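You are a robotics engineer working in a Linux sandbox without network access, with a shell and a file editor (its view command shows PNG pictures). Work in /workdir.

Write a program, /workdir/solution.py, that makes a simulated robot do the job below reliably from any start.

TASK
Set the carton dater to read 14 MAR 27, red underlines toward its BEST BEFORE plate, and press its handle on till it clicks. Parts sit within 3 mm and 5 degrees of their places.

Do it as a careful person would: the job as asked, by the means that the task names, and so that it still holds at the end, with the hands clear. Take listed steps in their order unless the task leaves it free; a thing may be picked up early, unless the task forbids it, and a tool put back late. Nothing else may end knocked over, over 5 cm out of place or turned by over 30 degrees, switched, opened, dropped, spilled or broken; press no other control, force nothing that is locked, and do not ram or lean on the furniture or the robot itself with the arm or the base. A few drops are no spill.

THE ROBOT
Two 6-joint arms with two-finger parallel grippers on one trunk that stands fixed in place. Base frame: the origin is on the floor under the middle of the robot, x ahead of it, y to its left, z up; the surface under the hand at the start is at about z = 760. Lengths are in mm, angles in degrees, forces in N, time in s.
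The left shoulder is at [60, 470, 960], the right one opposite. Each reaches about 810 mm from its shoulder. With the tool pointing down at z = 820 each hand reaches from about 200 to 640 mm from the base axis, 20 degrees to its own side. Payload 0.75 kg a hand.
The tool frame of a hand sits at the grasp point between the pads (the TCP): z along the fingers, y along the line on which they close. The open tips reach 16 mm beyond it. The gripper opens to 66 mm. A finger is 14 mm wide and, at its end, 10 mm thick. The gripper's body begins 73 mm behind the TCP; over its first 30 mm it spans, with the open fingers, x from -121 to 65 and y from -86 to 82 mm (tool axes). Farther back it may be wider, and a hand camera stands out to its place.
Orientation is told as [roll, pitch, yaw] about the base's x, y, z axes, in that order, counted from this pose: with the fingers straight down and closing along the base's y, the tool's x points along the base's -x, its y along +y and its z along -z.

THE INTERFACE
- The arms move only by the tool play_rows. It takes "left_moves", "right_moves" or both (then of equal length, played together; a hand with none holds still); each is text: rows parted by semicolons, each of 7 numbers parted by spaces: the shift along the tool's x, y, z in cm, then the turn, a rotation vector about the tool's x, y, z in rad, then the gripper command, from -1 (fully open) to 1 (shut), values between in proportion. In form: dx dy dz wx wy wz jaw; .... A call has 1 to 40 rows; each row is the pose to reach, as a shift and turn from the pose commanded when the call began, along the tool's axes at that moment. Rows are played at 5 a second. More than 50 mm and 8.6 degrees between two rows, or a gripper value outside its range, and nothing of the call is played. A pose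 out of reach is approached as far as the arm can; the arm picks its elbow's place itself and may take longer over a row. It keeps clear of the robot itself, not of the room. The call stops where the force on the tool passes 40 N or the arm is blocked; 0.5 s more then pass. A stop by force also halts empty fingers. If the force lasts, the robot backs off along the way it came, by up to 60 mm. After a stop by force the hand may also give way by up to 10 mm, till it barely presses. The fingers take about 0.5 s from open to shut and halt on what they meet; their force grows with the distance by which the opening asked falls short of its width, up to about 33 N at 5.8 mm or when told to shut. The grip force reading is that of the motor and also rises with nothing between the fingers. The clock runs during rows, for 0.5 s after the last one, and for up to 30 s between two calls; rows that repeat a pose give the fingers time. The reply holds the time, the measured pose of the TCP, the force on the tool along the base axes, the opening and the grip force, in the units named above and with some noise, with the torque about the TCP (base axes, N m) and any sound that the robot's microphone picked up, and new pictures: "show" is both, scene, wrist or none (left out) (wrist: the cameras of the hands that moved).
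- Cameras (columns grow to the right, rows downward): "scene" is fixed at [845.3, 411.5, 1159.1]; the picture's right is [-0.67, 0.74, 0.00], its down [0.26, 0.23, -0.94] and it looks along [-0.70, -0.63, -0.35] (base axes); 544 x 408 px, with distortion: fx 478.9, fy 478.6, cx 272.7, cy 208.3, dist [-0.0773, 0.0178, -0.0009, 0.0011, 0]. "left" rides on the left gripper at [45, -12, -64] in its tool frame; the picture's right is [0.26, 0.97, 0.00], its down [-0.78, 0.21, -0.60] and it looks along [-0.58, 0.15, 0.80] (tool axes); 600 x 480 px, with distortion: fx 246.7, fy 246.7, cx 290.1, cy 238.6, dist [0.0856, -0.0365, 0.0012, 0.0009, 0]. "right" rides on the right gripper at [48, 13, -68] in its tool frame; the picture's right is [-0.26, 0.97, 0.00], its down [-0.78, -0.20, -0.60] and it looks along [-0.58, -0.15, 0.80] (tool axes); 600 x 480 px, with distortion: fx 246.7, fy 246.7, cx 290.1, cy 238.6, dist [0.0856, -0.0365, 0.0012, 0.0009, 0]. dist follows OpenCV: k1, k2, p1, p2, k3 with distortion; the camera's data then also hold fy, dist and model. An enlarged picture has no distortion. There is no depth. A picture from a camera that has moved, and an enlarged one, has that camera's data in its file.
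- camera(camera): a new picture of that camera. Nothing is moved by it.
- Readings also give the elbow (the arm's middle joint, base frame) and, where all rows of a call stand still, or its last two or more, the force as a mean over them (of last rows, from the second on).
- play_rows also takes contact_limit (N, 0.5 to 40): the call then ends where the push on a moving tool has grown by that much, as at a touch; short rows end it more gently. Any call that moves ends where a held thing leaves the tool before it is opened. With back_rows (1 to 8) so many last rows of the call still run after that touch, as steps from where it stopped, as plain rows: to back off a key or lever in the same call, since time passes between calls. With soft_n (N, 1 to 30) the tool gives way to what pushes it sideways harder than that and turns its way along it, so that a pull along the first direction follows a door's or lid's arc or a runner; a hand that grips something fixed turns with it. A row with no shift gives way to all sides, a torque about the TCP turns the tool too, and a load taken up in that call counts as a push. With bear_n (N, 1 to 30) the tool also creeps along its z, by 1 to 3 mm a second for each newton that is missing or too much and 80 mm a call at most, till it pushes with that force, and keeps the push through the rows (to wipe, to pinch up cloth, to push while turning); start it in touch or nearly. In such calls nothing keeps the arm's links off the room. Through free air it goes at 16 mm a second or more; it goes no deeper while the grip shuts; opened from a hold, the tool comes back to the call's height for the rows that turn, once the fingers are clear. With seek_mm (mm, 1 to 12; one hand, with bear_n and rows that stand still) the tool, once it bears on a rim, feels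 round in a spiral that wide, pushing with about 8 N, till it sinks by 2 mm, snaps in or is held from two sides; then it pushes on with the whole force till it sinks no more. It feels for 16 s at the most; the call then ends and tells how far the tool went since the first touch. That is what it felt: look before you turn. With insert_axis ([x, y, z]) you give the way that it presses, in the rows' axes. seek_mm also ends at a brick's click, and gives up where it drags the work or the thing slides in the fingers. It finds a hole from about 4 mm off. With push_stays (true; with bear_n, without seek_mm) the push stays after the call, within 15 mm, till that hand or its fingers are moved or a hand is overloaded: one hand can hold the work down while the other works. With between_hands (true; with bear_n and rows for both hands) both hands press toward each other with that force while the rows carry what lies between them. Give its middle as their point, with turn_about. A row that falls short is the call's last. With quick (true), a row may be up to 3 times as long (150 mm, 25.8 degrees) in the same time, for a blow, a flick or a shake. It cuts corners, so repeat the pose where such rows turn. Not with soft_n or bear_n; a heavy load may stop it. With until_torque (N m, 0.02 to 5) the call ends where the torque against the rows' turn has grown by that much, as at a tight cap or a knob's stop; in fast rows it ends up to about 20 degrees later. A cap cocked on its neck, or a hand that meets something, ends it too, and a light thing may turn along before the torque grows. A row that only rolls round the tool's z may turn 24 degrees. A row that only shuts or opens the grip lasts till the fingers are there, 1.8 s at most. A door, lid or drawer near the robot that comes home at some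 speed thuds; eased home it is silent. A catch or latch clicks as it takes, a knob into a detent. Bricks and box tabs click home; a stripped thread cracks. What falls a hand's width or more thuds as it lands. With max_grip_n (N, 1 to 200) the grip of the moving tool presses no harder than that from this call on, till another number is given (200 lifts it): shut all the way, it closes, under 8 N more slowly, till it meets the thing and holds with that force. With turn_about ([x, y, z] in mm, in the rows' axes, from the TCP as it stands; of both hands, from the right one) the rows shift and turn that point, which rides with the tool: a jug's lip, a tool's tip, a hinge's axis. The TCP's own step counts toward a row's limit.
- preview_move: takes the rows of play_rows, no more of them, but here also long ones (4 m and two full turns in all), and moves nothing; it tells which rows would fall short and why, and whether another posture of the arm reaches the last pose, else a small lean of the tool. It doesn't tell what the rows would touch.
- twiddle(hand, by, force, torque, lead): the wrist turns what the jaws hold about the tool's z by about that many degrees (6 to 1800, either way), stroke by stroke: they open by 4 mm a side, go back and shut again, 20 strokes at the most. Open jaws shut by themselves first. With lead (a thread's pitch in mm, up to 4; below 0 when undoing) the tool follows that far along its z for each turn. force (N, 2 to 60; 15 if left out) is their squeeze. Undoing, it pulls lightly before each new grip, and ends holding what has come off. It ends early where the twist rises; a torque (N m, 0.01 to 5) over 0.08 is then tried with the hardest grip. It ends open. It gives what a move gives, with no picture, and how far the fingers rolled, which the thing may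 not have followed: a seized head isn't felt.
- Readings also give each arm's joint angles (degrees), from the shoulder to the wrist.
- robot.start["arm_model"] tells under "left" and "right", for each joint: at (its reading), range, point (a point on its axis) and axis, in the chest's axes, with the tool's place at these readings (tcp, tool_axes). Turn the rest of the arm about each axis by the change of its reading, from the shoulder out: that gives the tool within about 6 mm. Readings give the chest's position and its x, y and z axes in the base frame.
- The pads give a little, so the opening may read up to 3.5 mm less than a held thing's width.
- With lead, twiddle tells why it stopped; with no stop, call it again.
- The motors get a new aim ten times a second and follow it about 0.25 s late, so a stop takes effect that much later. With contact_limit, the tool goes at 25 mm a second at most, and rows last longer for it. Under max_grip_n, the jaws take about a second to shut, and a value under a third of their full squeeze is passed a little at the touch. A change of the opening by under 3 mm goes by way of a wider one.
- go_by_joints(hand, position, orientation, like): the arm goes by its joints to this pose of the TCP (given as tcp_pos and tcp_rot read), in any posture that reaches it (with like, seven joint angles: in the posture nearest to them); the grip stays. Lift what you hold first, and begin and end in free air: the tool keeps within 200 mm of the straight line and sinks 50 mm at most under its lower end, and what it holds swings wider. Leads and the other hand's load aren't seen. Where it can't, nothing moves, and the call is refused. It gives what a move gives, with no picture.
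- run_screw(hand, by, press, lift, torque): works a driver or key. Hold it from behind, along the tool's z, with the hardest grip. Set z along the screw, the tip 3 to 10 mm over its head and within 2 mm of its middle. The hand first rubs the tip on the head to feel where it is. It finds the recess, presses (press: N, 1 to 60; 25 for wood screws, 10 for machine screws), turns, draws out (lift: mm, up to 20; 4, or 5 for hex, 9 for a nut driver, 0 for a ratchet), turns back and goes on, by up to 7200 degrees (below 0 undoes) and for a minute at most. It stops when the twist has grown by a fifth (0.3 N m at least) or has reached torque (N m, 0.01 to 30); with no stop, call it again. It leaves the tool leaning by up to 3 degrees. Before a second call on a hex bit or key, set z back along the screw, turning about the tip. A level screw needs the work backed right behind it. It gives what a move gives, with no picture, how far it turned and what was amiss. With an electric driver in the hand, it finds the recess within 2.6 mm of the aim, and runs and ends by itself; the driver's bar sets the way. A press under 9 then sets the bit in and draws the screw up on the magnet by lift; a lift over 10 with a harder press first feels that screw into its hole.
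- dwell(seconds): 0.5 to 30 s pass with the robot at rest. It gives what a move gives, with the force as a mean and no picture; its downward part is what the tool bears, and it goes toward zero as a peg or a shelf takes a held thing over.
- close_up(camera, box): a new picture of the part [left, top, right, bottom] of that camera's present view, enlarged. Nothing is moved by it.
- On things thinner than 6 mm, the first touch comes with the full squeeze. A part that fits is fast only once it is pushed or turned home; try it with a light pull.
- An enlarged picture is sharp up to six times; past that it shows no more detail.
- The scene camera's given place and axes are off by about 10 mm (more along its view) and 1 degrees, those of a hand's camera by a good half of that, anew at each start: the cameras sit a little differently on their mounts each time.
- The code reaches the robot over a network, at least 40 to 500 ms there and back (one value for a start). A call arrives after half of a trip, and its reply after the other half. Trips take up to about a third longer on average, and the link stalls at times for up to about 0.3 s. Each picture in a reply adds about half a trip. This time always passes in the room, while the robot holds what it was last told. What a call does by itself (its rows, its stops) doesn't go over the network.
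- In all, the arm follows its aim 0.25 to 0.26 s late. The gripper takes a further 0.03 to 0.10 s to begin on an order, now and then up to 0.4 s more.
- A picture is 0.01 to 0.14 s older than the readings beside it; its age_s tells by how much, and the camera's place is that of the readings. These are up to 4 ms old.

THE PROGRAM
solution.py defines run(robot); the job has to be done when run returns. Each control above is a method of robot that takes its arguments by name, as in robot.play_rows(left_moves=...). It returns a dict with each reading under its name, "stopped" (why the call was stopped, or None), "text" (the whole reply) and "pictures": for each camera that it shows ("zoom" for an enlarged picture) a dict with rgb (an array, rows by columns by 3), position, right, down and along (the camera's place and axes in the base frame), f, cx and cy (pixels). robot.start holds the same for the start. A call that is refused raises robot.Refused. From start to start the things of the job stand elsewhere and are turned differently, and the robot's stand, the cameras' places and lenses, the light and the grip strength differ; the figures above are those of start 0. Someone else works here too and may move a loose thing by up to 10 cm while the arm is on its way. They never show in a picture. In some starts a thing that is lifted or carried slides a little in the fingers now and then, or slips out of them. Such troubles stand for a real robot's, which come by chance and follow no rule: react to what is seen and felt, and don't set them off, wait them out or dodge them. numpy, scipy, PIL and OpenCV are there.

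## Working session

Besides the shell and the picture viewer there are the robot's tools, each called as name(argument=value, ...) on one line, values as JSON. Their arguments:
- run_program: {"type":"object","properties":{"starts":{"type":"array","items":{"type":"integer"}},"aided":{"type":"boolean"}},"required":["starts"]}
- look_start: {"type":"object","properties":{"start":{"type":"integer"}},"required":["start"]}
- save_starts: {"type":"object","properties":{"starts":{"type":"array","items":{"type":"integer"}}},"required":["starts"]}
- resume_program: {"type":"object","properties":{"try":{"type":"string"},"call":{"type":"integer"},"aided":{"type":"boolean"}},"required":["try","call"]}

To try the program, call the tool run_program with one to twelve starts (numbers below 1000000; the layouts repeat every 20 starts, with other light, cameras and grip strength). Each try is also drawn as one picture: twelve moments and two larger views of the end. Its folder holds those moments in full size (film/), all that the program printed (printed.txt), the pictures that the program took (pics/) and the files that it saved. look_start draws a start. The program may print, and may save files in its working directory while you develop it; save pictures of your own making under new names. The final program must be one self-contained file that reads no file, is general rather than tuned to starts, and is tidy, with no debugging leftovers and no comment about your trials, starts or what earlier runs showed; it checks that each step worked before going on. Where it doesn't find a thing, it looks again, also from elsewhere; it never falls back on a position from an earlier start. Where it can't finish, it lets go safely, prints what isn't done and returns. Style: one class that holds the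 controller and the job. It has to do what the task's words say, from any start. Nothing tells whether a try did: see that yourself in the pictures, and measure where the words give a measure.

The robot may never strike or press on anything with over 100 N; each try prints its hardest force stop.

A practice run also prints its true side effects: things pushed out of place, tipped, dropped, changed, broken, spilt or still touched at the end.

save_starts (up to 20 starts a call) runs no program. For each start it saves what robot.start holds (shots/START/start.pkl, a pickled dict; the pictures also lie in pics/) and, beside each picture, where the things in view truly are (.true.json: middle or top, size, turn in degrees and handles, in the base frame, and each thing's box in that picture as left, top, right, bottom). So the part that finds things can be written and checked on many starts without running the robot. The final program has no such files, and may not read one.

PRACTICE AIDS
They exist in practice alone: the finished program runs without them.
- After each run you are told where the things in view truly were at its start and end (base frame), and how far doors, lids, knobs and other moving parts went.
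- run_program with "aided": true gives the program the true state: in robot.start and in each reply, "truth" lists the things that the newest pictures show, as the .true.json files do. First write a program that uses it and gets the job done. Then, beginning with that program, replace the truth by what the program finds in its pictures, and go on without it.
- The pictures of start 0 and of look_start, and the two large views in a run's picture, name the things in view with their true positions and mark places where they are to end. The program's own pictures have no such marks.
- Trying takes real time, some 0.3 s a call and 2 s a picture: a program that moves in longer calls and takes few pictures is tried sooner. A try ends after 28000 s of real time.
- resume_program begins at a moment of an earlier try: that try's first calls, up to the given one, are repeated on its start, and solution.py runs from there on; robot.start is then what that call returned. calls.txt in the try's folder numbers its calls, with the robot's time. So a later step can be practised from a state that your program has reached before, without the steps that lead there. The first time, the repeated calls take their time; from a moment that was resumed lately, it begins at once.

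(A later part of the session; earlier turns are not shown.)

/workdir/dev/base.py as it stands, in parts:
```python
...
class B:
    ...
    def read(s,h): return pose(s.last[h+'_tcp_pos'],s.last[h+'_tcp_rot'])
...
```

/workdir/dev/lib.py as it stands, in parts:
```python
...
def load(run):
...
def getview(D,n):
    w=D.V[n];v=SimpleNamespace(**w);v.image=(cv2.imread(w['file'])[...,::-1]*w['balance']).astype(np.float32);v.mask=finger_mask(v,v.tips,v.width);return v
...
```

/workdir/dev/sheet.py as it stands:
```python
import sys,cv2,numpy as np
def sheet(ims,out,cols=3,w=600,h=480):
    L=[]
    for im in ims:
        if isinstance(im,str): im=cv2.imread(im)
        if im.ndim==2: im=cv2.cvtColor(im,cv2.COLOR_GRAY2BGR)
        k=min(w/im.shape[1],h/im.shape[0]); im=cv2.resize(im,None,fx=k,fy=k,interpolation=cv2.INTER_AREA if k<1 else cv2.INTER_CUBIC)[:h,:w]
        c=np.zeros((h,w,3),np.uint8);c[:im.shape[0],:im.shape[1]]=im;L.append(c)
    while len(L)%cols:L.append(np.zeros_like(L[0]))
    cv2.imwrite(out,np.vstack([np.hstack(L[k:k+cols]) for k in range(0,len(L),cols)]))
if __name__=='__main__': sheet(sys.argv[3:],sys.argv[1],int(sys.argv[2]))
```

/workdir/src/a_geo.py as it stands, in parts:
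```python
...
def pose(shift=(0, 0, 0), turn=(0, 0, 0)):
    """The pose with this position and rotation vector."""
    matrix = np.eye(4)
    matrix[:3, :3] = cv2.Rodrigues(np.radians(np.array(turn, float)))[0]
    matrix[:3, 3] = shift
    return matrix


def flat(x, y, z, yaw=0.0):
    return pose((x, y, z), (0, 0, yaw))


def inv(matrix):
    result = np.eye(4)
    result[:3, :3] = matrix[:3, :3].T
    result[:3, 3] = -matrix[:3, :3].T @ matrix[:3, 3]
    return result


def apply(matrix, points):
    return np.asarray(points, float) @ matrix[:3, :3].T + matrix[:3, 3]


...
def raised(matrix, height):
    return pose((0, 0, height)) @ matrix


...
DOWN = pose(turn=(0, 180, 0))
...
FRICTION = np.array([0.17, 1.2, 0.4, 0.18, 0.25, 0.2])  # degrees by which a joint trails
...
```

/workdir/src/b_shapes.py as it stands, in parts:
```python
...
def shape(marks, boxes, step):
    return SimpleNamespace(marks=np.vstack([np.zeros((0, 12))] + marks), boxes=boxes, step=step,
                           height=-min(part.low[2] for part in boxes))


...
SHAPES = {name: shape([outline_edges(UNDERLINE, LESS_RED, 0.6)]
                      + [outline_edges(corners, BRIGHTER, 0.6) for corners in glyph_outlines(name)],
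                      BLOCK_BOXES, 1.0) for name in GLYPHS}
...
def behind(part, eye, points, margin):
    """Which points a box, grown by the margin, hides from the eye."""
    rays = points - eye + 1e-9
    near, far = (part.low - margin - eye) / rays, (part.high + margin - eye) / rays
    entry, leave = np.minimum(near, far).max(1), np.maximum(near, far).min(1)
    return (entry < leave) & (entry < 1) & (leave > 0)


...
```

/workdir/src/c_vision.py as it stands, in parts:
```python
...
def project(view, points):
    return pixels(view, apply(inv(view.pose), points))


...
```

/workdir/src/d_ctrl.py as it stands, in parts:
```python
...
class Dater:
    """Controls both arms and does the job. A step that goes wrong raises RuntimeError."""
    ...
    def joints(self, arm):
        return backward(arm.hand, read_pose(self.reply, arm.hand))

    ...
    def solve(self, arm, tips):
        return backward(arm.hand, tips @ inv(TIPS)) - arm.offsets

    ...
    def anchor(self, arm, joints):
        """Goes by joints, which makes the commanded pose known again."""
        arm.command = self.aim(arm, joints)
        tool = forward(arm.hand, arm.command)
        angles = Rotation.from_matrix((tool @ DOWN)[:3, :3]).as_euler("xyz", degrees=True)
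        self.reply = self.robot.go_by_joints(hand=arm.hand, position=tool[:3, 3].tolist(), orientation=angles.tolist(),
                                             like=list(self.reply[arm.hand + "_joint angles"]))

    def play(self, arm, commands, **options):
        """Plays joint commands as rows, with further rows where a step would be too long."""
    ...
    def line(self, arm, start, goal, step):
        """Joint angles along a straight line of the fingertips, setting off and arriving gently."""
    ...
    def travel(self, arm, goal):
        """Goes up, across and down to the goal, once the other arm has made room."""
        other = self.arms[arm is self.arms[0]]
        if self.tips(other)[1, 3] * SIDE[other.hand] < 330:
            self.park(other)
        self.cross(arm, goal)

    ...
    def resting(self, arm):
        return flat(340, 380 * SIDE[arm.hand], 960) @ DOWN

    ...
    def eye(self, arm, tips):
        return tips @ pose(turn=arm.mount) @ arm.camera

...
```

View /workdir/dev/a.png

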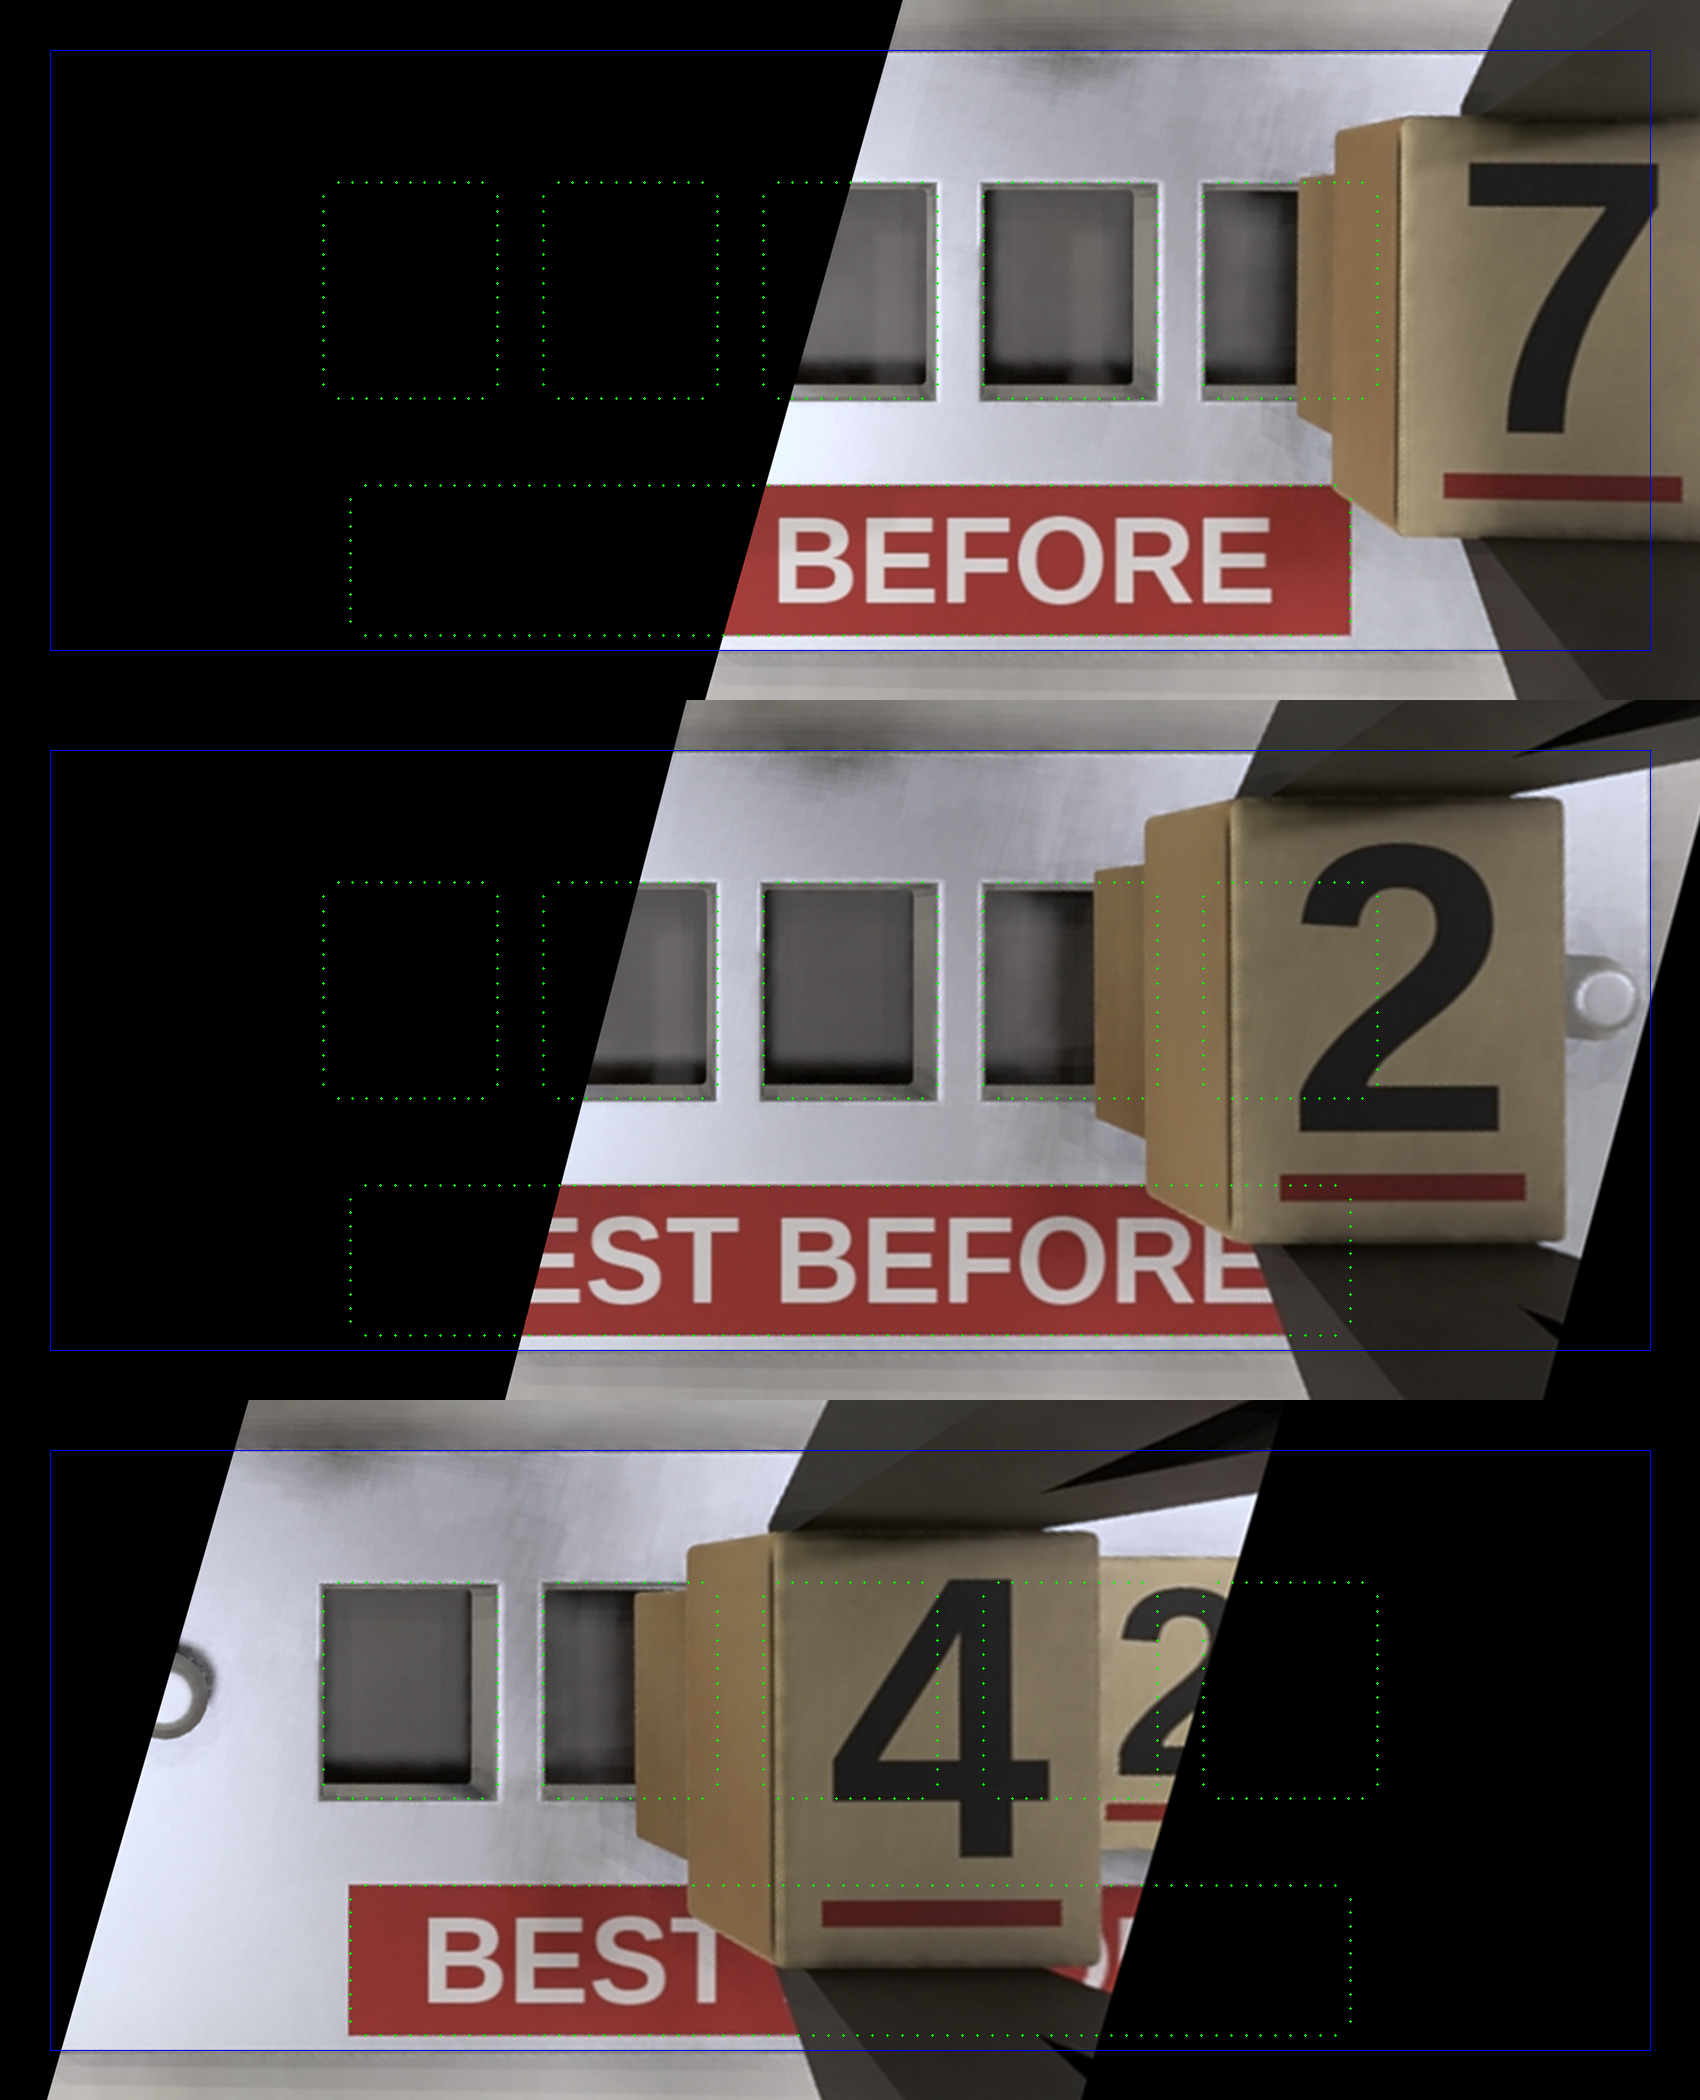

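```bash
cd /workdir/dev; cat > t19.py <<'E'
from lib import *
import sys
D=load(sys.argv[1])
txt=open(D.dir+'/printed.txt').read()
import re
lines=txt.replace('\n  ',' \n  ').split('\n')
on=0
for i,l in enumerate(lines):
    if '>> lower' in l and ' 80' in l:
        j=i-1
        while 'track' not in lines[j]: j-=1
        k=i+1
        while '->' not in lines[k]: k+=1
        print('\n'.join(x[:150] for x in lines[j+1:k+1]));print()
E
python t19.py 010_start0 | head -120
```

```text
   mv 228.8 r 1 d [ 1.33  0.44 -2.22] err [-0.8  -0.57 -1.06] dq [ 0.09  0.07  0.08 -0.18  0.08  0.19]  
   mv 230.3 r 1 d [ 0.66  0.69 -0.05] err [-0.66 -0.66  0.12] dq [-0.01 -0.08  0.14  0.04  0.11 -0.04]  
   mv 231.8 r 1 d [ 0.61  0.65 -0.05] err [-0.28 -0.45  0.37] dq [ 0.03  0.03 -0.12 -0.1   0.29  0.07]  
   mv 233.4 r 1 d [ 0.37  0.39 -0.03] err [-0.08 -0.16  0.4 ] dq [-0.02 -0.02 -0.03  0.04  0.11 -0.04] 
233.4 >> lower ['right', array([433.3 , -87.07, 802.23,   0.  ,   0.  ,  71.79]), '.'] 
   mv 235.8 r 5 d [  0.17   0.1  -11.71] err [2.13 2.64 8.88] dq [ 0.07 -0.76 -0.35 -0.1   0.19  0.05] ('F', [-4.3, -2.7, 7.3]) 
   mv 237.9 r 4 d [-2.13 -2.64 -8.88] err [3.02 3.99 8.88] dq [ 0.07 -0.76 -0.37 -0.04 -0.21  0.11] ('F', [-1.6, -0.5, 6.3]) 
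   mv 240.1 r 4 d [-3.02 -3.99 -8.88] err [2.83 3.75 8.81] dq [ 0.09 -0.74 -0.39 -0.08 -0.12  0.14] ('F', [-1.5, -0.5, 5.3]) 
   -> 6.7835443770289885

   mv 250.8 r 1 d [ 0.25 -0.63 -0.01] err [-0.35  0.53  0.12] dq [-0.   -0.04  0.05  0.18 -0.09 -0.  ]  
   mv 252.4 r 1 d [ 0.44 -0.44 -0.01] err [-0.34  0.43  0.11] dq [-0.01  0.01 -0.03  0.18  0.03 -0.  ]  
   mv 253.9 r 1 d [ 0.25 -0.54 -0.01] err [ 1.65 -0.14  0.01] dq [-0.01  0.02 -0.03 -0.35 -0.25  0.22]  
   mv 255.4 r 1 d [-1.66  0.15 -0.02] err [ 0.11  0.   -0.03] dq [-0.   -0.01  0.02 -0.02 -0.05 -0.06] 
255.4 >> lower ['right', array([433.5 , -86.44, 802.18,   0.  ,   0.  ,  71.84]), '.'] 
   mv 257.8 r 5 d [ -0.17  -0.08 -11.86] err [ 0.68  0.05 -0.64] dq [-0.05  0.21 -0.27 -0.    0.13  0.02] ('F', [1.9, 1.0, -0.2]) 
   -> -2.634063468632462

   mv 346.1 r 1 d [ 0.34 -0.2  -3.  ] err [-0.43 -0.81 -2.75] dq [ 0.02  0.33 -0.05 -0.13  0.07  0.08]  
   mv 347.6 r 1 d [0.43 0.81 2.75] err [ 0.05 -0.48 -2.38] dq [-0.01  0.35 -0.16 -0.08  0.07  0.03]  
   mv 349.2 r 1 d [-0.05  0.48  2.38] err [-0.25 -0.13 -2.1 ] dq [ 0.02  0.25 -0.04 -0.04 -0.05  0.14]  
   mv 350.7 r 1 d [0.25 0.13 2.1 ] err [-0.77 -0.6   0.02] dq [ 0.05 -0.17  0.32 -0.09 -0.12  0.19]  
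   mv 352.3 r 1 d [ 0.63  0.62 -0.01] err [0.88 0.54 0.13] dq [-0.02  0.03 -0.08 -0.02 -0.17  0.07]  
   mv 353.8 r 1 d [-0.81 -0.6   0.  ] err [-0.37 -0.63 -0.13] dq [ 0.01 -0.07  0.17 -0.07 -0.02 -0.07]  
   mv 355.4 r 1 d [ 0.35  0.61 -0.  ] err [-0.15 -0.41  0.3 ] dq [ 0.    0.03 -0.11 -0.06  0.27  0.01] 
355.4 >> lower ['right', array([ 426.9 , -107.34,  801.82,    0.  ,    0.  ,   71.8 ]), '.'] 
   mv 357.7 r 5 d [  0.23   0.47 -12.31] err [1.07 1.21 9.49] dq [-0.09 -1.   -0.1   0.26  0.5  -0.06] ('F', [-3.8, -3.8, 0.9]) 
   mv 359.9 r 4 d [-1.07 -1.21 -9.49] err [2.25 2.44 9.5 ] dq [ 0.05 -1.02 -0.06 -0.1  -0.    0.03] ('F', [-0.8, 0.4, 5.1]) 
   mv 362.1 r 4 d [-2.25 -2.44 -9.5 ] err [2.34 2.3  9.36] dq [-0.16 -1.01 -0.05  0.43 -0.01 -0.45] ('F', [-0.2, 0.1, 3.4]) 
   -> 7.352881002713389

   mv 373.2 r 1 d [ 0.01 -0.07 -2.62] err [-0.59  0.33 -0.73] dq [ 0.04  0.12 -0.08  0.09  0.09 -0.03]  
   mv 374.8 r 1 d [ 0.6  -0.29  0.  ] err [-0.5   0.38  0.1 ] dq [ 0.    0.02 -0.06  0.18  0.1   0.  ]  
   mv 376.3 r 1 d [ 0.44 -0.44  0.  ] err [ 0.16 -0.19  0.07] dq [-0.   -0.   -0.01 -0.07  0.03  0.02] 
376.3 >> lower ['right', array([ 426.96, -107.04,  802.21,    0.  ,    0.  ,   71.8 ]), '.'] 
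   mv 378.7 r 5 d [ -0.11   0.21 -11.44] err [1.11 0.6  0.61] dq [ 0.    0.11 -0.33 -0.12  0.13  0.14] ('F', [-0.7, 1.1, -0.4]) 
   -> -1.3916549987256985

   mv 414.8 r 1 d [ 0.96  0.53 -3.48] err [-0.62 -0.4   0.25] dq [ 0.05 -0.01 -0.03 -0.1   0.24  0.03]  
   mv 416.3 r 1 d [ 0.52  0.51 -0.01] err [ 0.94  0.76 -0.26] dq [ 0.03  0.04 -0.02 -0.11 -0.32  0.06]  
   mv 417.9 r 1 d [-0.85 -0.84  0.01] err [ 0.01  0.01 -0.06] dq [-0.02  0.04 -0.06  0.06  0.06 -0.03] 
417.9 >> lower ['right', array([ 428.36, -105.44,  801.88,    0.  ,    0.  ,   71.55]), '.'] 
   mv 420.2 r 5 d [  0.01  -0.04 -11.94] err [1.11 0.02 7.24] dq [-0.06 -0.68 -0.23 -0.08  0.68 -0.15] ('F', [-2.7, -1.8, 7.1]) 
   mv 422.2 r 3 d [-1.11 -0.02 -7.24] err [ 0.4   0.17 -0.09] dq [ 0.02 -0.03  0.07 -0.09 -0.2   0.06] ('F', [2.7, 1.9, 0.2]) 
   -> -2.091242081091764

   mv 521.5 r 1 d [ 0.71  1.16 -0.06] err [-0.23 -0.63  0.43] dq [-0.01  0.04 -0.15 -0.05  0.37 -0.03]  
   mv 523.0 r 1 d [ 0.26  0.65 -0.03] err [-0.01 -0.45  0.55] dq [ 0.04 -0.02 -0.07 -0.19  0.22  0.09]  
   mv 524.6 r 1 d [-0.    0.49 -0.02] err [ 1.59  1.35 -0.23] dq [-0.01  0.02 -0.01 -0.02 -0.56  0.02]  
   mv 526.1 r 1 d [-1.49 -1.45  0.08] err [0.41 0.63 0.2 ] dq [ 0.03 -0.05  0.05 -0.04 -0.23 -0.03]  
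   mv 527.7 r 1 d [-0.53 -0.52  0.03] err [0.44 0.28 0.  ] dq [ 0.01  0.02 -0.04 -0.05 -0.09  0.04]  
   mv 529.2 r 1 d [-0.36 -0.35  0.02] err [0.36 0.35 0.08] dq [ 0.   -0.01 -0.   -0.   -0.12  0.  ]  
   mv 530.8 r 1 d [-0.36 -0.35  0.02] err [0.26 0.35 0.08] dq [ 0.01 -0.02  0.02 -0.   -0.13  0.01] 
530.8 >> lower ['right', array([ 422.49, -125.65,  801.88,    0.  ,    0.  ,   71.51]), '.'] 
   mv 533.3 r 6 d [ -0.34  -0.32 -13.99] err [2.35 3.15 8.73] dq [ 0.06 -0.8  -0.38  0.04  0.18  0.32] ('F', [-0.2, 0.6, 9.7]) 
   mv 535.5 r 4 d [-2.35 -3.15 -8.73] err [2.62 3.66 8.54] dq [ 0.02 -0.85 -0.24  0.2  -0.15 -0.12] ('F', [0.8, 1.8, 7.7]) 
   mv 537.7 r 4 d [-2.62 -3.66 -8.54] err [2.11 2.88 8.48] dq [-0.01 -0.85 -0.22  0.21  0.07 -0.24] ('F', [-0.3, -0.7, 4.5]) 
   -> 6.470539023205788

   mv 548.8 r 1 d [-0.57  0.36  0.01] err [-0.78  0.08 -0.49] dq [ 0.   -0.04  0.19  0.18 -0.15  0.13]  
   mv 550.4 r 1 d [ 0.74 -0.11  0.  ] err [-0.36  0.35  0.07] dq [-0.03  0.01 -0.04  0.23  0.06 -0.06]  
   mv 551.9 r 1 d [ 0.35 -0.39 -0.01] err [-0.25  0.39 -0.09] dq [-0.01  0.02 -0.02  0.16 -0.   -0.01]  
   mv 553.5 r 1 d [ 0.31 -0.34 -0.01] err [ 0.28 -0.26  0.01] dq [-0.1   0.02 -0.03  0.16  0.04 -0.21] 
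553.5 >> lower ['right', array([ 422.4 , -125.06,  802.31,    0.  ,    0.  ,   71.53]), '.'] 
   mv 555.8 r 5 d [ -0.41   0.33 -10.95] err [1.8  0.6  7.06] dq [-0.1  -0.71 -0.19  0.01  0.4   0.03] ('F', [-1.8, -1.4, 7.1]) 
   mv 557.8 r 3 d [-1.8  -0.6  -7.06] err [1.2  0.7  6.69] dq [ 0.02 -0.78  0.01 -0.15  0.21 -0.27] ('F', [-2.5, -3.0, 4.9]) 
   mv 559.7 r 3 d [-1.2  -0.7  -6.69] err [0.65 0.   1.12] dq [ 0.   -0.11 -0.03 -0.14  0.02 -0.04] ('F', [1.4, 0.3, -0.1]) 
   -> -0.8848957168760307

   mv 605.9 r 1 d [-1.86 -0.96  0.41] err [-0.35  0.64 -0.25] dq [-0.02  0.04 -0.06  0.23 -0.02 -0.18]  
   mv 607.4 r 1 d [ 0.36 -0.63  0.12] err [-0.55  0.34 -0.02] dq [-0.01 -0.08  0.13  0.19 -0.11 -0.01]  
   mv 608.9 r 1 d [ 0.47 -0.43  0.06] err [-0.27  0.43  0.14] dq [-0.01  0.01 -0.06  0.17  0.05 -0.02]  
   mv 610.5 r 1 d [ 0.37 -0.35  0.05] err [ 0.84 -0.64  0.11] dq [-0.07 -0.07  0.1  -0.14 -0.15  0.09]  
   mv 612.0 r 1 d [-0.82  0.55 -0.06] err [0.01 0.46 0.18] dq [ 0.03  0.03 -0.11  0.02  0.05 -0.23]  
   mv 613.6 r 1 d [-0.01 -0.42  0.1 ] err [ 0.69 -0.63  0.08] dq [-0.03  0.02 -0.04 -0.18  0.04 -0.09]  
   mv 615.1 r 1 d [-0.88  0.68 -2.14] err [ 0.33  0.42 -0.94] dq [ 0.06  0.05  0.08 -0.12 -0.3   0.01] 
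615.1 >> lower ['right', array([ 415.15, -147.78,  803.2 ,    0.  ,    0.  ,   71.43]), '.'] 
   mv 617.7 r 5 d [ -0.33  -0.42 -11.06] err [1.74 2.54 7.49] dq [ 0.05 -0.81 -0.18  0.05  0.09  0.06] ('F', [0.3, 0.2, 1.4]) 
   mv 620.1 r 4 d [-1.74 -2.54 -7.49] err [1.39 2.45 4.75] dq [ 0.03 -0.59 -0.02  0.14 -0.24  0.03] ('F', [-1.4, -1.1, -0.4]) 
   mv 622.0 r 3 d [-1.39 -2.45 -4.75] err [-0.11  0.88  1.21] dq [ 0.01 -0.16  0.    0.16 -0.04 -0.04] ('F', [-0.8, 0.0, -0.9]) 
   -> -0.7915619463154826

   mv 654.7 r 1 d [0.35 0.32 0.01] err [ 0.06 -0.03  0.49] dq [-0.    0.03 -0.17 -0.01  0.26  0.01] 
654.7 >> lower ['right', array([ 414.37, -149.15,  802.49,    0.  ,    0.  ,   71.99]), '.'] 
   mv 657.3 r 6 d [  0.01   0.05 -13.94] err [1.13 1.73 0.93] dq [ 0.02 -0.   -0.2   0.12 -0.18 -0.17] ('F', [1.0, 0.9, -0.9]) 
   -> -1.0663517083539773

   mv 698.3 r 1 d [-1.13  0.28 -0.  ] err [-1.06  0.25  0.15] dq [ 0.04 -0.03  0.02  0.16  0.15  0.19]  
   mv 699.9 r 1 d [ 1.04 -0.23 -0.  ] err [ 0.16 -0.99  0.1 ] dq [-0.02 -0.06  0.08 -0.21  0.05  0.14]  
   mv 701.4 r 1 d [-0.16  0.95 -0.01] err [ 1.01 -0.33  0.05] dq [-0.   -0.04  0.07 -0.28 -0.22 -0.01]  
   mv 703.0 r 1 d [-1.03  0.32 -0.  ] err [-0.28  0.31  0.25] dq [-0.02  0.08 -0.21  0.17  0.29 -0.06]  
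   mv 704.6 r 1 d [ 0.29 -0.32  0.  ] err [-0.3   0.36  0.07] dq [-0.02 -0.06  0.09  0.19 -0.12 -0.06]  
   mv 706.1 r 1 d [ 0.33 -0.36 -0.  ] err [-0.18  0.27  0.02] dq [ 0.02 -0.02  0.04  0.04 -0.07  0.08] 
706.1 >> lower ['right', array([ 415.45, -147.09,  802.02,    0.  ,    0.  ,   72.22]), '.'] 
   mv 708.8 r 6 d [  0.22  -0.24 -13.39] err [-0.38 -0.71 -0.6 ] dq [-0.03 -0.04  0.22 -0.   -0.14  0.08] ('F', [-0.4, -1.0, -0.2]) 
   -> -2.5950293121629784

   mv 754.0 r 1 d [ 0.69  0.81 -2.13] err [ 0.28 -1.19 -0.03] dq [-0.11 -0.08  0.15 -0.05 -0.04 -0.07]  
   mv 755.6 r 1 d [-0.27  1.1  -0.  ] err [-0.39  0.99  0.13] dq [ 0.05 -0.08  0.13  0.18 -0.25 -0.25]  
   mv 757.1 r 1 d [ 0.37 -0.99 -0.  ] err [ 0.18 -0.34  0.22] dq [-0.02  0.02 -0.09 -0.06  0.16 -0.09]  
   mv 758.7 r 1 d [-0.25  0.27 -0.  ] err [ 0.26 -0.17  0.1 ] dq [ 0.01  0.   -0.02 -0.11  0.02 -0.23] 
758.7 >> lower ['right', array([ 415.93, -146.11,  801.61,    0.  ,    0.  ,   72.46]), '.'] 
   mv 761.0 r 5 d [ -0.17   0.33 -12.42] err [-0.55 -0.97 -0.7 ] dq [-0.01  0.02  0.12 -0.08  0.05  0.14] ('F', [0.6, 0.0, -0.9]) 
   -> -2.703275857747826
```

```bash
cd /workdir/src; cat > t_fric.py <<'E'


import pickle
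def run(robot):
    d = Dater(robot); log = []
    for R in d.arms[::-1]:
        d.anchor(R, d.solve(R, raised(d.resting(R), 40)))
    R = d.arms[1]
    def go(tag, cmds):
        d.play(R, cmds); log.append((tag, d.reply['clock'], np.array(cmds), d.joints(R)))
    d.travel(R, flat(430, -130, 880, 60) @ DOWN)
    c0 = R.command.copy()
    for j, amp in enumerate((.6, 2.4, 1.2, .8, .8, .8)):
        for k in list(range(1, 9)) + list(range(7, -9, -1)) + list(range(-7, 1)):
            go(('sweep', j), [c0 + np.eye(6)[j] * amp * k / 8])
    # creep
    go(('big',), [c0 + 3]); go(('big',), [c0] * 3)
    for k in range(5): go(('creep',), [c0] * 10)
    # decaying swing from either side
    for side in (1, -1, 1, -1):
        for n in (6, 10):
            go(('big',), [c0 + 3 * side] * 2)
            go(('swing', side, n), [c0 + 1.7 * FRICTION * (1 - k / n) * (-1) ** (k + 1) * side for k in range(n) for _ in range(1 + (n == 6))] + [c0])
    pickle.dump(log, open('fric.pkl', 'wb'))
E
cat a_geo.py b_shapes.py c_vision.py d_ctrl.py e_job.py t_fric.py > ../solution.py
```

```text
(no output)
```

run_program(starts=[0,1], aided=true)

```text
start 0: the program ran to its end; ended at 244 s after 218 calls; force stops 0; side effects: none; picture: runs/011_start0/film.png
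truly, at the start (base frame, mm): dater frame middle [430.0, -130.0, 774.0], turned 72.0 degrees; digit seven block middle [388.0, 178.0, 781.0], turned -106.0 degrees; digit one block middle [365.0, 97.0, 781.0], turned -106.0 degrees; march block middle [448.0, 161.0, 781.0], turned -106.0 degrees; digit two block middle [436.0, 121.0, 781.0], turned -106.0 degrees; digit four block middle [414.0, 40.0, 781.0], turned -106.0 degrees; dater handle middle [373.0, -317.0, 794.0], turned -117.0 degrees; digit three block middle [354.0, 56.0, 781.0], turned -106.0 degrees; may block middle [377.0, 137.0, 781.0], turned -106.0 degrees; digit nine block middle [425.0, 80.0, 781.0], turned -106.0 degrees; type case middle [401.0, 109.0, 767.0], turned -106.0 degrees; sealed nutmeg pouch middle [575.0, -235.0, 767.0]; waybill sticker middle [575.0, -420.0, 761.0], turned -94.0 degrees; label backing card middle [575.0, -420.0, 760.0], turned -94.0 degrees; teacup middle [570.0, 50.0, 791.0], turned 60.0 degrees; teacup middle [580.0, -70.0, 791.0], turned -70.0 degrees
truly, at the end (base frame, mm): dater frame middle [430.0, -130.0, 774.0], turned 72.0 degrees; digit seven block middle [388.0, 178.0, 781.0], turned -106.0 degrees; digit one block middle [365.0, 97.0, 781.0], turned -106.0 degrees; march block middle [448.0, 161.0, 781.0], turned -106.0 degrees; digit two block middle [436.0, 121.0, 781.0], turned -106.0 degrees; digit four block middle [414.0, 40.0, 781.0], turned -106.0 degrees; dater handle middle [373.0, -317.0, 794.0], turned -117.0 degrees; teacup middle [580.0, -70.0, 791.0], turned -70.0 degrees; sealed nutmeg pouch middle [575.0, -235.0, 767.0]; digit three block middle [354.0, 56.0, 781.0], turned -106.0 degrees; digit nine block middle [425.0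, 80.0, 781.0], turned -106.0 degrees; teacup middle [570.0, 50.0, 791.0], turned 60.0 degrees; type case middle [401.0, 109.0, 767.0], turned -106.0 degrees; teaspoon middle [660.0, 20.0, 767.0], turned -85.0 degrees; may block middle [377.0, 137.0, 781.0], turned -106.0 degrees; kettle switch middle [746.0, -2.0, 798.0], turned to 0.0 degrees (shut 0.0, open 14.0)
truly, parts that move: kettle switch turns from 0 (shut) to 14 (open) degrees: 0 at the start, 0 to 0 on the way, 0 at the end

start 1: the program ran to its end; ended at 270 s after 218 calls; force stops 0; side effects: none; picture: runs/011_start1/film.png
truly, at the start (base frame, mm): dater frame middle [372.0, -107.0, 774.0], turned 32.0 degrees; digit seven block middle [299.0, 180.0, 781.0], turned -89.0 degrees; digit one block middle [301.0, 96.0, 781.0], turned -89.0 degrees; march block middle [361.0, 182.0, 781.0], turned -89.0 degrees; digit two block middle [362.0, 140.0, 781.0], turned -89.0 degrees; digit four block middle [363.0, 56.0, 781.0], turned -89.0 degrees; dater handle middle [387.0, -416.0, 794.0], turned -16.0 degrees; digit nine block middle [363.0, 98.0, 781.0], turned -89.0 degrees; digit three block middle [301.0, 54.0, 781.0], turned -89.0 degrees; may block middle [300.0, 138.0, 781.0], turned -89.0 degrees; type case middle [331.0, 118.0, 767.0], turned -89.0 degrees; waybill sticker middle [575.0, -420.0, 761.0], turned -94.0 degrees; label backing card middle [575.0, -420.0, 760.0], turned -94.0 degrees; teacup middle [570.0, 50.0, 791.0], turned 60.0 degrees; sealed nutmeg pouch middle [575.0, -235.0, 767.0]; thank-you card middle [560.0, 190.0, 761.0], turned -95.0 degrees
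truly, at the end (base frame, mm): dater frame middle [372.0, -107.0, 774.0], turned 32.0 degrees; digit seven block middle [299.0, 180.0, 781.0], turned -89.0 degrees; digit one block middle [301.0, 96.0, 781.0], turned -89.0 degrees; march block middle [361.0, 182.0, 781.0], turned -89.0 degrees; digit two block middle [362.0, 140.0, 781.0], turned -89.0 degrees; digit four block middle [363.0, 56.0, 781.0], turned -89.0 degrees; dater handle middle [387.0, -416.0, 794.0], turned -16.0 degrees; teacup middle [580.0, -70.0, 791.0], turned -70.0 degrees; sealed nutmeg pouch middle [575.0, -235.0, 767.0]; teacup middle [570.0, 50.0, 791.0], turned 60.0 degrees; digit three block middle [301.0, 54.0, 781.0], turned -89.0 degrees; digit nine block middle [363.0, 98.0, 781.0], turned -89.0 degrees; teaspoon middle [660.0, 20.0, 767.0], turned -85.0 degrees; type case middle [331.0, 118.0, 767.0], turned -89.0 degrees; may block middle [300.0, 138.0, 781.0], turned -89.0 degrees; kettle switch middle [746.0, -2.0, 798.0], turned to 0.0 degrees (shut 0.0, open 14.0)
truly, parts that move: kettle switch turns from 0 (shut) to 14 (open) degrees: 0 at the start, 0 to 0 on the way, 0 at the end
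```

```bash
cd /workdir/dev; cat > t20.py <<'E'
from lib import *
im=np.full((800,1800,3),255,np.uint8)
for r,s in enumerate((0,1)):
    log=pickle.load(open(f'../runs/011_start{s}/fric.pkl','rb'))
    c0=log[-1][2][-1]
    for j,amp in enumerate((.6,2.4,1.2,.8,.8,.8)):
        P=np.array([(c[-1][j]-c0[j],q[j]) for t,_,c,q in log if t==('sweep',j)]);P[:,1]-=P[:,1].mean()
        U=(P*(1,-1)/amp*140+(150+300*j,200+400*r)).astype(np.int32)
        cv2.polylines(im,[U],False,(0,0,0),1,cv2.LINE_AA)
        for u in U: cv2.circle(im,tuple(map(int,u)),2,(0,0,255),-1)
        cv2.line(im,(10+300*j,340+400*r),(290+300*j,60+400*r),(200,200,200));cv2.putText(im,'j%d +-%.1f'%(j,amp),(20+300*j,30+400*r),0,.6,(0,0,0))
    np.set_printoptions(precision=3)
    for t,clk,c,q in log:
        if t[0]!='sweep' and (t[0]!='big' or abs(c[-1]-c0).max()<1): print(t,'%.1f'%clk,q-c0)
cv2.imwrite('a.png',im)
E
python t20.py
```

```text
('big',) 192.3 [0.191 2.545 0.93  0.11  0.213 0.269]
('creep',) 195.0 [0.174 2.414 0.856 0.101 0.101 0.251]
('creep',) 197.8 [0.128 2.389 0.658 0.062 0.105 0.215]
('creep',) 200.6 [0.129 2.256 0.59  0.024 0.084 0.225]
('creep',) 203.3 [0.084 2.162 0.556 0.085 0.022 0.263]
('creep',) 206.1 [ 0.095  2.095  0.553  0.016 -0.033  0.292]
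('swing', 1, 6) 211.0 [-0.031  1.866 -0.099  0.     0.215  0.069]
('swing', 1, 10) 215.5 [0.016 1.581 0.558 0.038 0.063 0.206]
('swing', -1, 6) 220.5 [-0.007  1.746 -0.027  0.093 -0.023 -0.032]
('swing', -1, 10) 225.0 [-0.101  1.442 -0.106  0.118 -0.051 -0.131]
('swing', 1, 6) 229.8 [ 0.027  1.573  0.435  0.    -0.025 -0.073]
('swing', 1, 10) 234.5 [ 0.057  1.818  0.284 -0.025  0.292 -0.136]
('swing', -1, 6) 239.5 [ 0.008  1.519  0.429  0.031 -0.061  0.1  ]
('swing', -1, 10) 244.0 [-0.026  1.342 -0.029 -0.082 -0.088  0.098]
('big',) 215.9 [0.171 2.689 0.185 0.12  0.086 0.042]
('creep',) 218.7 [ 0.212  2.574  0.228 -0.047  0.004  0.126]
('creep',) 221.6 [ 0.2    2.468  0.294 -0.016 -0.052  0.106]
('creep',) 224.4 [ 0.219  2.403  0.249 -0.085 -0.067  0.143]
('creep',) 227.3 [ 0.212  2.371  0.147 -0.085  0.067  0.135]
('creep',) 230.1 [ 0.201  2.295  0.16  -0.054  0.034  0.116]
('swing', 1, 6) 235.3 [-0.05   1.423  0.182  0.061  0.186  0.134]
('swing', 1, 10) 240.0 [-0.045  1.541  0.312  0.     0.13   0.055]
('swing', -1, 6) 245.2 [-0.002  1.63   0.651  0.061 -0.49   0.181]
('swing', -1, 10) 250.1 [-0.089  1.138  0.15  -0.046 -0.158 -0.275]
('swing', 1, 6) 255.3 [-0.118  1.56   0.159  0.031  0.167 -0.126]
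('swing', 1, 10) 260.0 [ 0.055  1.664 -0.22  -0.136  0.288  0.091]
('swing', -1, 6) 265.2 [ 0.094  1.458  0.28   0.062  0.054 -0.123]
('swing', -1, 10) 269.9 [ 0.071  1.203 -0.143 -0.113  0.261  0.102]
```

View /workdir/dev/a.png

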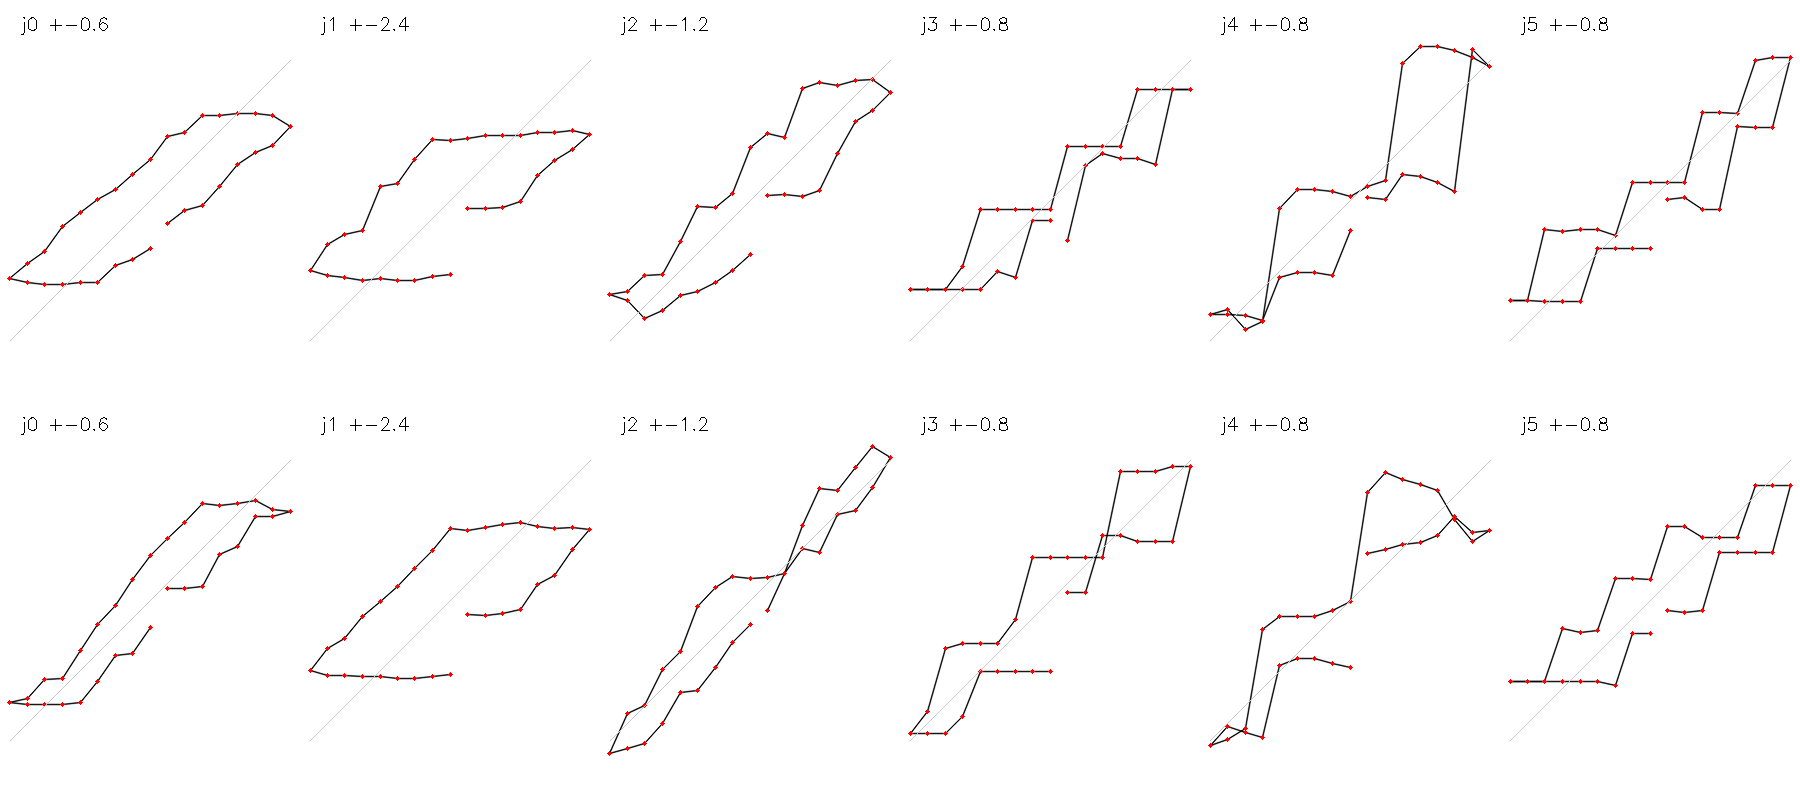

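```bash
cd /workdir/dev; cat > t21.py <<'E'
from lib import *
D=load('010_start0');F={(m,nm):f for m,nm,f in D.fits}
k=20;xs=np.arange(-52,52,1/k);ys=np.arange(-30.5,-11.5,1/k);G=np.stack(np.meshgrid(xs,ys),-1);G=np.dstack([G,0*G[...,0]])
items=[]
for (n,nm),f in F.items():
    if nm!='frame':continue
    v=getview(D,n);T=f.pose;P=apply(T,G);U=project(v,P).astype(np.float32)
    ok=cv2.remap(cv2.dilate(v.mask,np.ones((9,9))),U[...,0],U[...,1],0,borderValue=1)==0
    for (m,o),g in F.items():
        if m==n and o!='frame':
            for part in SHAPES[o].boxes: ok&=~behind(part,apply(inv(g.pose),v.pose[:3,3]),apply(inv(g.pose),P.reshape(-1,3)),1).reshape(ok.shape)
    im=cv2.remap(v.image,U[...,0],U[...,1],cv2.INTER_CUBIC);r=im[...,1]/(im[...,0]+1)
    if v.hand=='right' and n<65 or n>80: items.append((n,np.clip((r-.33)/.62,0,1).astype(np.float32),ok,im[...,1]))
# start from the plate's outline and refine by alignment
W=[np.eye(2,3,dtype=np.float32) for _ in items]
for it in range(3):
    S=0;N=0
    for (n,r,ok,g),w in zip(items,W):
        o=cv2.warpAffine(ok.astype(np.float32),w,r.shape[::-1],flags=cv2.WARP_INVERSE_MAP|1)
        gg=cv2.warpAffine(g,w,r.shape[::-1],flags=cv2.WARP_INVERSE_MAP|1)
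        rr=cv2.warpAffine(r,w,r.shape[::-1],flags=cv2.WARP_INVERSE_MAP|1)
        inner=(abs(G[...,1]+21)<6.5)&(abs(G[...,0])<49)&(o>.99)
        lo=cv2.GaussianBlur(gg*(inner&(rr<.1)),(0,0),60)/(cv2.GaussianBlur((inner&(rr<.1)).astype(np.float32),(0,0),60)+1e-9)
        hi=cv2.GaussianBlur(gg*(inner&(rr>.93)),(0,0),90)/(cv2.GaussianBlur((inner&(rr>.93)).astype(np.float32),(0,0),90)+1e-9)
        S=S+np.clip((gg-lo)/np.maximum(hi-lo,30),-.1,1.1)*o;N=N+o
    A=(S/(N+1e-6)).astype(np.float32)
    if it==2:break
    for i,(n,r,ok,g) in enumerate(items):
        try:
            _,w=cv2.findTransformECC(A,r,W[i].copy(),cv2.MOTION_AFFINE,(3,30,1e-5),ok.astype(np.uint8),5);W[i]=w
        except cv2.error: print('fail',n)
cv2.imwrite('a.png',(A.clip(0,1)*255).astype(np.uint8))
B=(A>.5).astype(np.uint8)
row=A[int((-15+30.5)*k)];col=A[:,int((47+52)*k)];col2=A[:,int((-47+52)*k)]
print('x',xs[np.nonzero(np.diff(row>.5))[0]]+.025,'y',ys[np.nonzero(np.diff(col>.5))[0]]+.025,ys[np.nonzero(np.diff(col2>.5))[0]]+.025)
B[~((abs(G[...,1]+21)<6)&(abs(G[...,0])<46))]=0
pickle.dump((A,xs,ys),open('plate.pkl','wb'))
cs,h=cv2.findContours(B,cv2.RETR_CCOMP,cv2.CHAIN_APPROX_NONE)
for c,hh in sorted(zip(cs,h[0]),key=lambda a:a[0][:,0,0].min()):
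    p=cv2.approxPolyDP(c,3,True)[:,0];print(hh[3]>=0,' '.join('%.2f,%.2f'%(xs[a],ys[b]) for a,b in p))
E
python t21.py
```

```text
x [-50.28  50.02  51.92] y [-28.52 -13.37] [-28.57 -13.37]
False -42.20,-25.20 -42.25,-16.80 -37.75,-16.75 -36.15,-17.30 -35.60,-17.95 -35.40,-19.15 -35.85,-20.15 -36.60,-20.75 -35.50,-21.35 -35.10,-21.90 -34.95,-23.20 -35.35,-24.20 -35.90,-24.70 -37.35,-25.20
True -40.55,-20.00 -37.70,-20.00 -37.20,-19.50 -37.20,-18.70 -37.55,-18.30 -38.15,-18.10 -40.40,-18.10 -40.60,-18.35
True -40.55,-23.75 -37.30,-23.70 -36.75,-23.10 -36.75,-22.25 -37.60,-21.55 -40.40,-21.50 -40.60,-21.75
False -33.50,-25.20 -33.55,-16.85 -27.20,-16.75 -27.10,-18.00 -31.85,-18.25 -31.70,-20.30 -27.45,-20.40 -27.60,-21.65 -31.75,-21.70 -31.85,-23.70 -27.05,-23.85 -26.85,-24.00 -26.85,-25.10
False -24.45,-25.05 -25.60,-24.15 -25.95,-23.35 -25.85,-23.10 -24.40,-22.90 -23.50,-23.85 -21.65,-24.00 -20.60,-23.40 -20.50,-22.60 -21.25,-21.90 -24.10,-21.15 -24.95,-20.65 -25.60,-19.40 -25.35,-17.80 -24.40,-16.95 -23.10,-16.60 -21.45,-16.60 -20.10,-17.00 -19.40,-17.65 -19.15,-18.70 -20.65,-18.90 -21.45,-18.05 -22.95,-17.95 -23.60,-18.20 -23.95,-18.95 -23.25,-19.80 -20.40,-20.55 -19.30,-21.25 -18.80,-22.55 -19.10,-24.10 -19.85,-24.85 -21.35,-25.35 -22.95,-25.40
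False -15.40,-25.20 -15.50,-18.25 -18.10,-18.05 -18.15,-16.85 -11.25,-16.75 -11.15,-18.05 -13.60,-18.10 -13.80,-18.30 -13.80,-25.10
False -6.70,-25.20 -6.75,-16.85 -2.40,-16.75 -0.55,-17.40 -0.00,-18.30 0.05,-19.25 -0.30,-20.05 -1.15,-20.75 -0.15,-21.25 0.40,-22.00 0.50,-23.30 0.15,-24.15 -0.45,-24.70 -1.95,-25.20
True -5.10,-19.95 -4.85,-20.15 -2.35,-20.05 -1.70,-19.45 -1.75,-18.65 -2.65,-18.10 -4.90,-18.10 -5.10,-18.25
True -5.10,-23.70 -1.95,-23.75 -1.25,-23.05 -1.25,-22.30 -1.60,-21.80 -2.15,-21.55 -4.90,-21.50 -5.10,-21.65
False 2.00,-25.20 1.95,-16.80 8.35,-16.80 8.25,-18.10 3.65,-18.25 3.80,-20.30 8.05,-20.45 7.90,-21.65 3.75,-21.70 3.65,-23.70 8.45,-23.85 8.65,-24.05 8.60,-25.15
False 10.00,-25.20 9.95,-16.85 15.95,-16.80 15.90,-18.10 11.90,-18.10 11.65,-18.35 11.75,-20.75 15.65,-20.80 15.90,-21.00 15.90,-22.00 15.45,-22.20 11.80,-22.20 11.65,-25.10
False 20.30,-25.35 18.50,-24.60 17.50,-23.40 17.00,-21.75 17.15,-19.50 17.80,-18.05 18.80,-17.15 20.50,-16.60 22.35,-16.70 23.85,-17.40 24.75,-18.45 25.35,-20.50 25.20,-22.35 24.50,-23.85 23.40,-24.85 22.00,-25.35
True 20.65,-24.00 21.60,-24.00 22.60,-23.55 23.15,-22.90 23.50,-21.85 23.55,-20.40 23.25,-19.20 22.50,-18.30 21.65,-17.95 20.65,-17.95 19.80,-18.30 19.00,-19.25 18.75,-20.10 18.70,-21.35 18.95,-22.50 19.70,-23.55
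False 26.75,-25.20 26.70,-16.85 31.35,-16.75 33.15,-17.45 33.80,-18.55 33.80,-19.95 33.40,-20.80 32.15,-21.80 34.15,-25.15 32.30,-25.15 30.35,-22.05 28.60,-22.00 28.35,-22.20 28.35,-25.10
True 28.35,-20.40 28.60,-20.65 31.30,-20.55 32.05,-19.90 32.05,-18.80 31.20,-18.15 28.55,-18.10 28.35,-18.30
False 35.45,-25.20 35.35,-16.90 41.75,-16.85 41.65,-18.10 37.35,-18.10 37.05,-18.30 37.05,-20.10 37.25,-20.30 41.45,-20.45 41.30,-21.65 37.20,-21.70 37.05,-23.65 37.30,-23.85 41.90,-23.85 42.10,-24.10 42.05,-25.15
```

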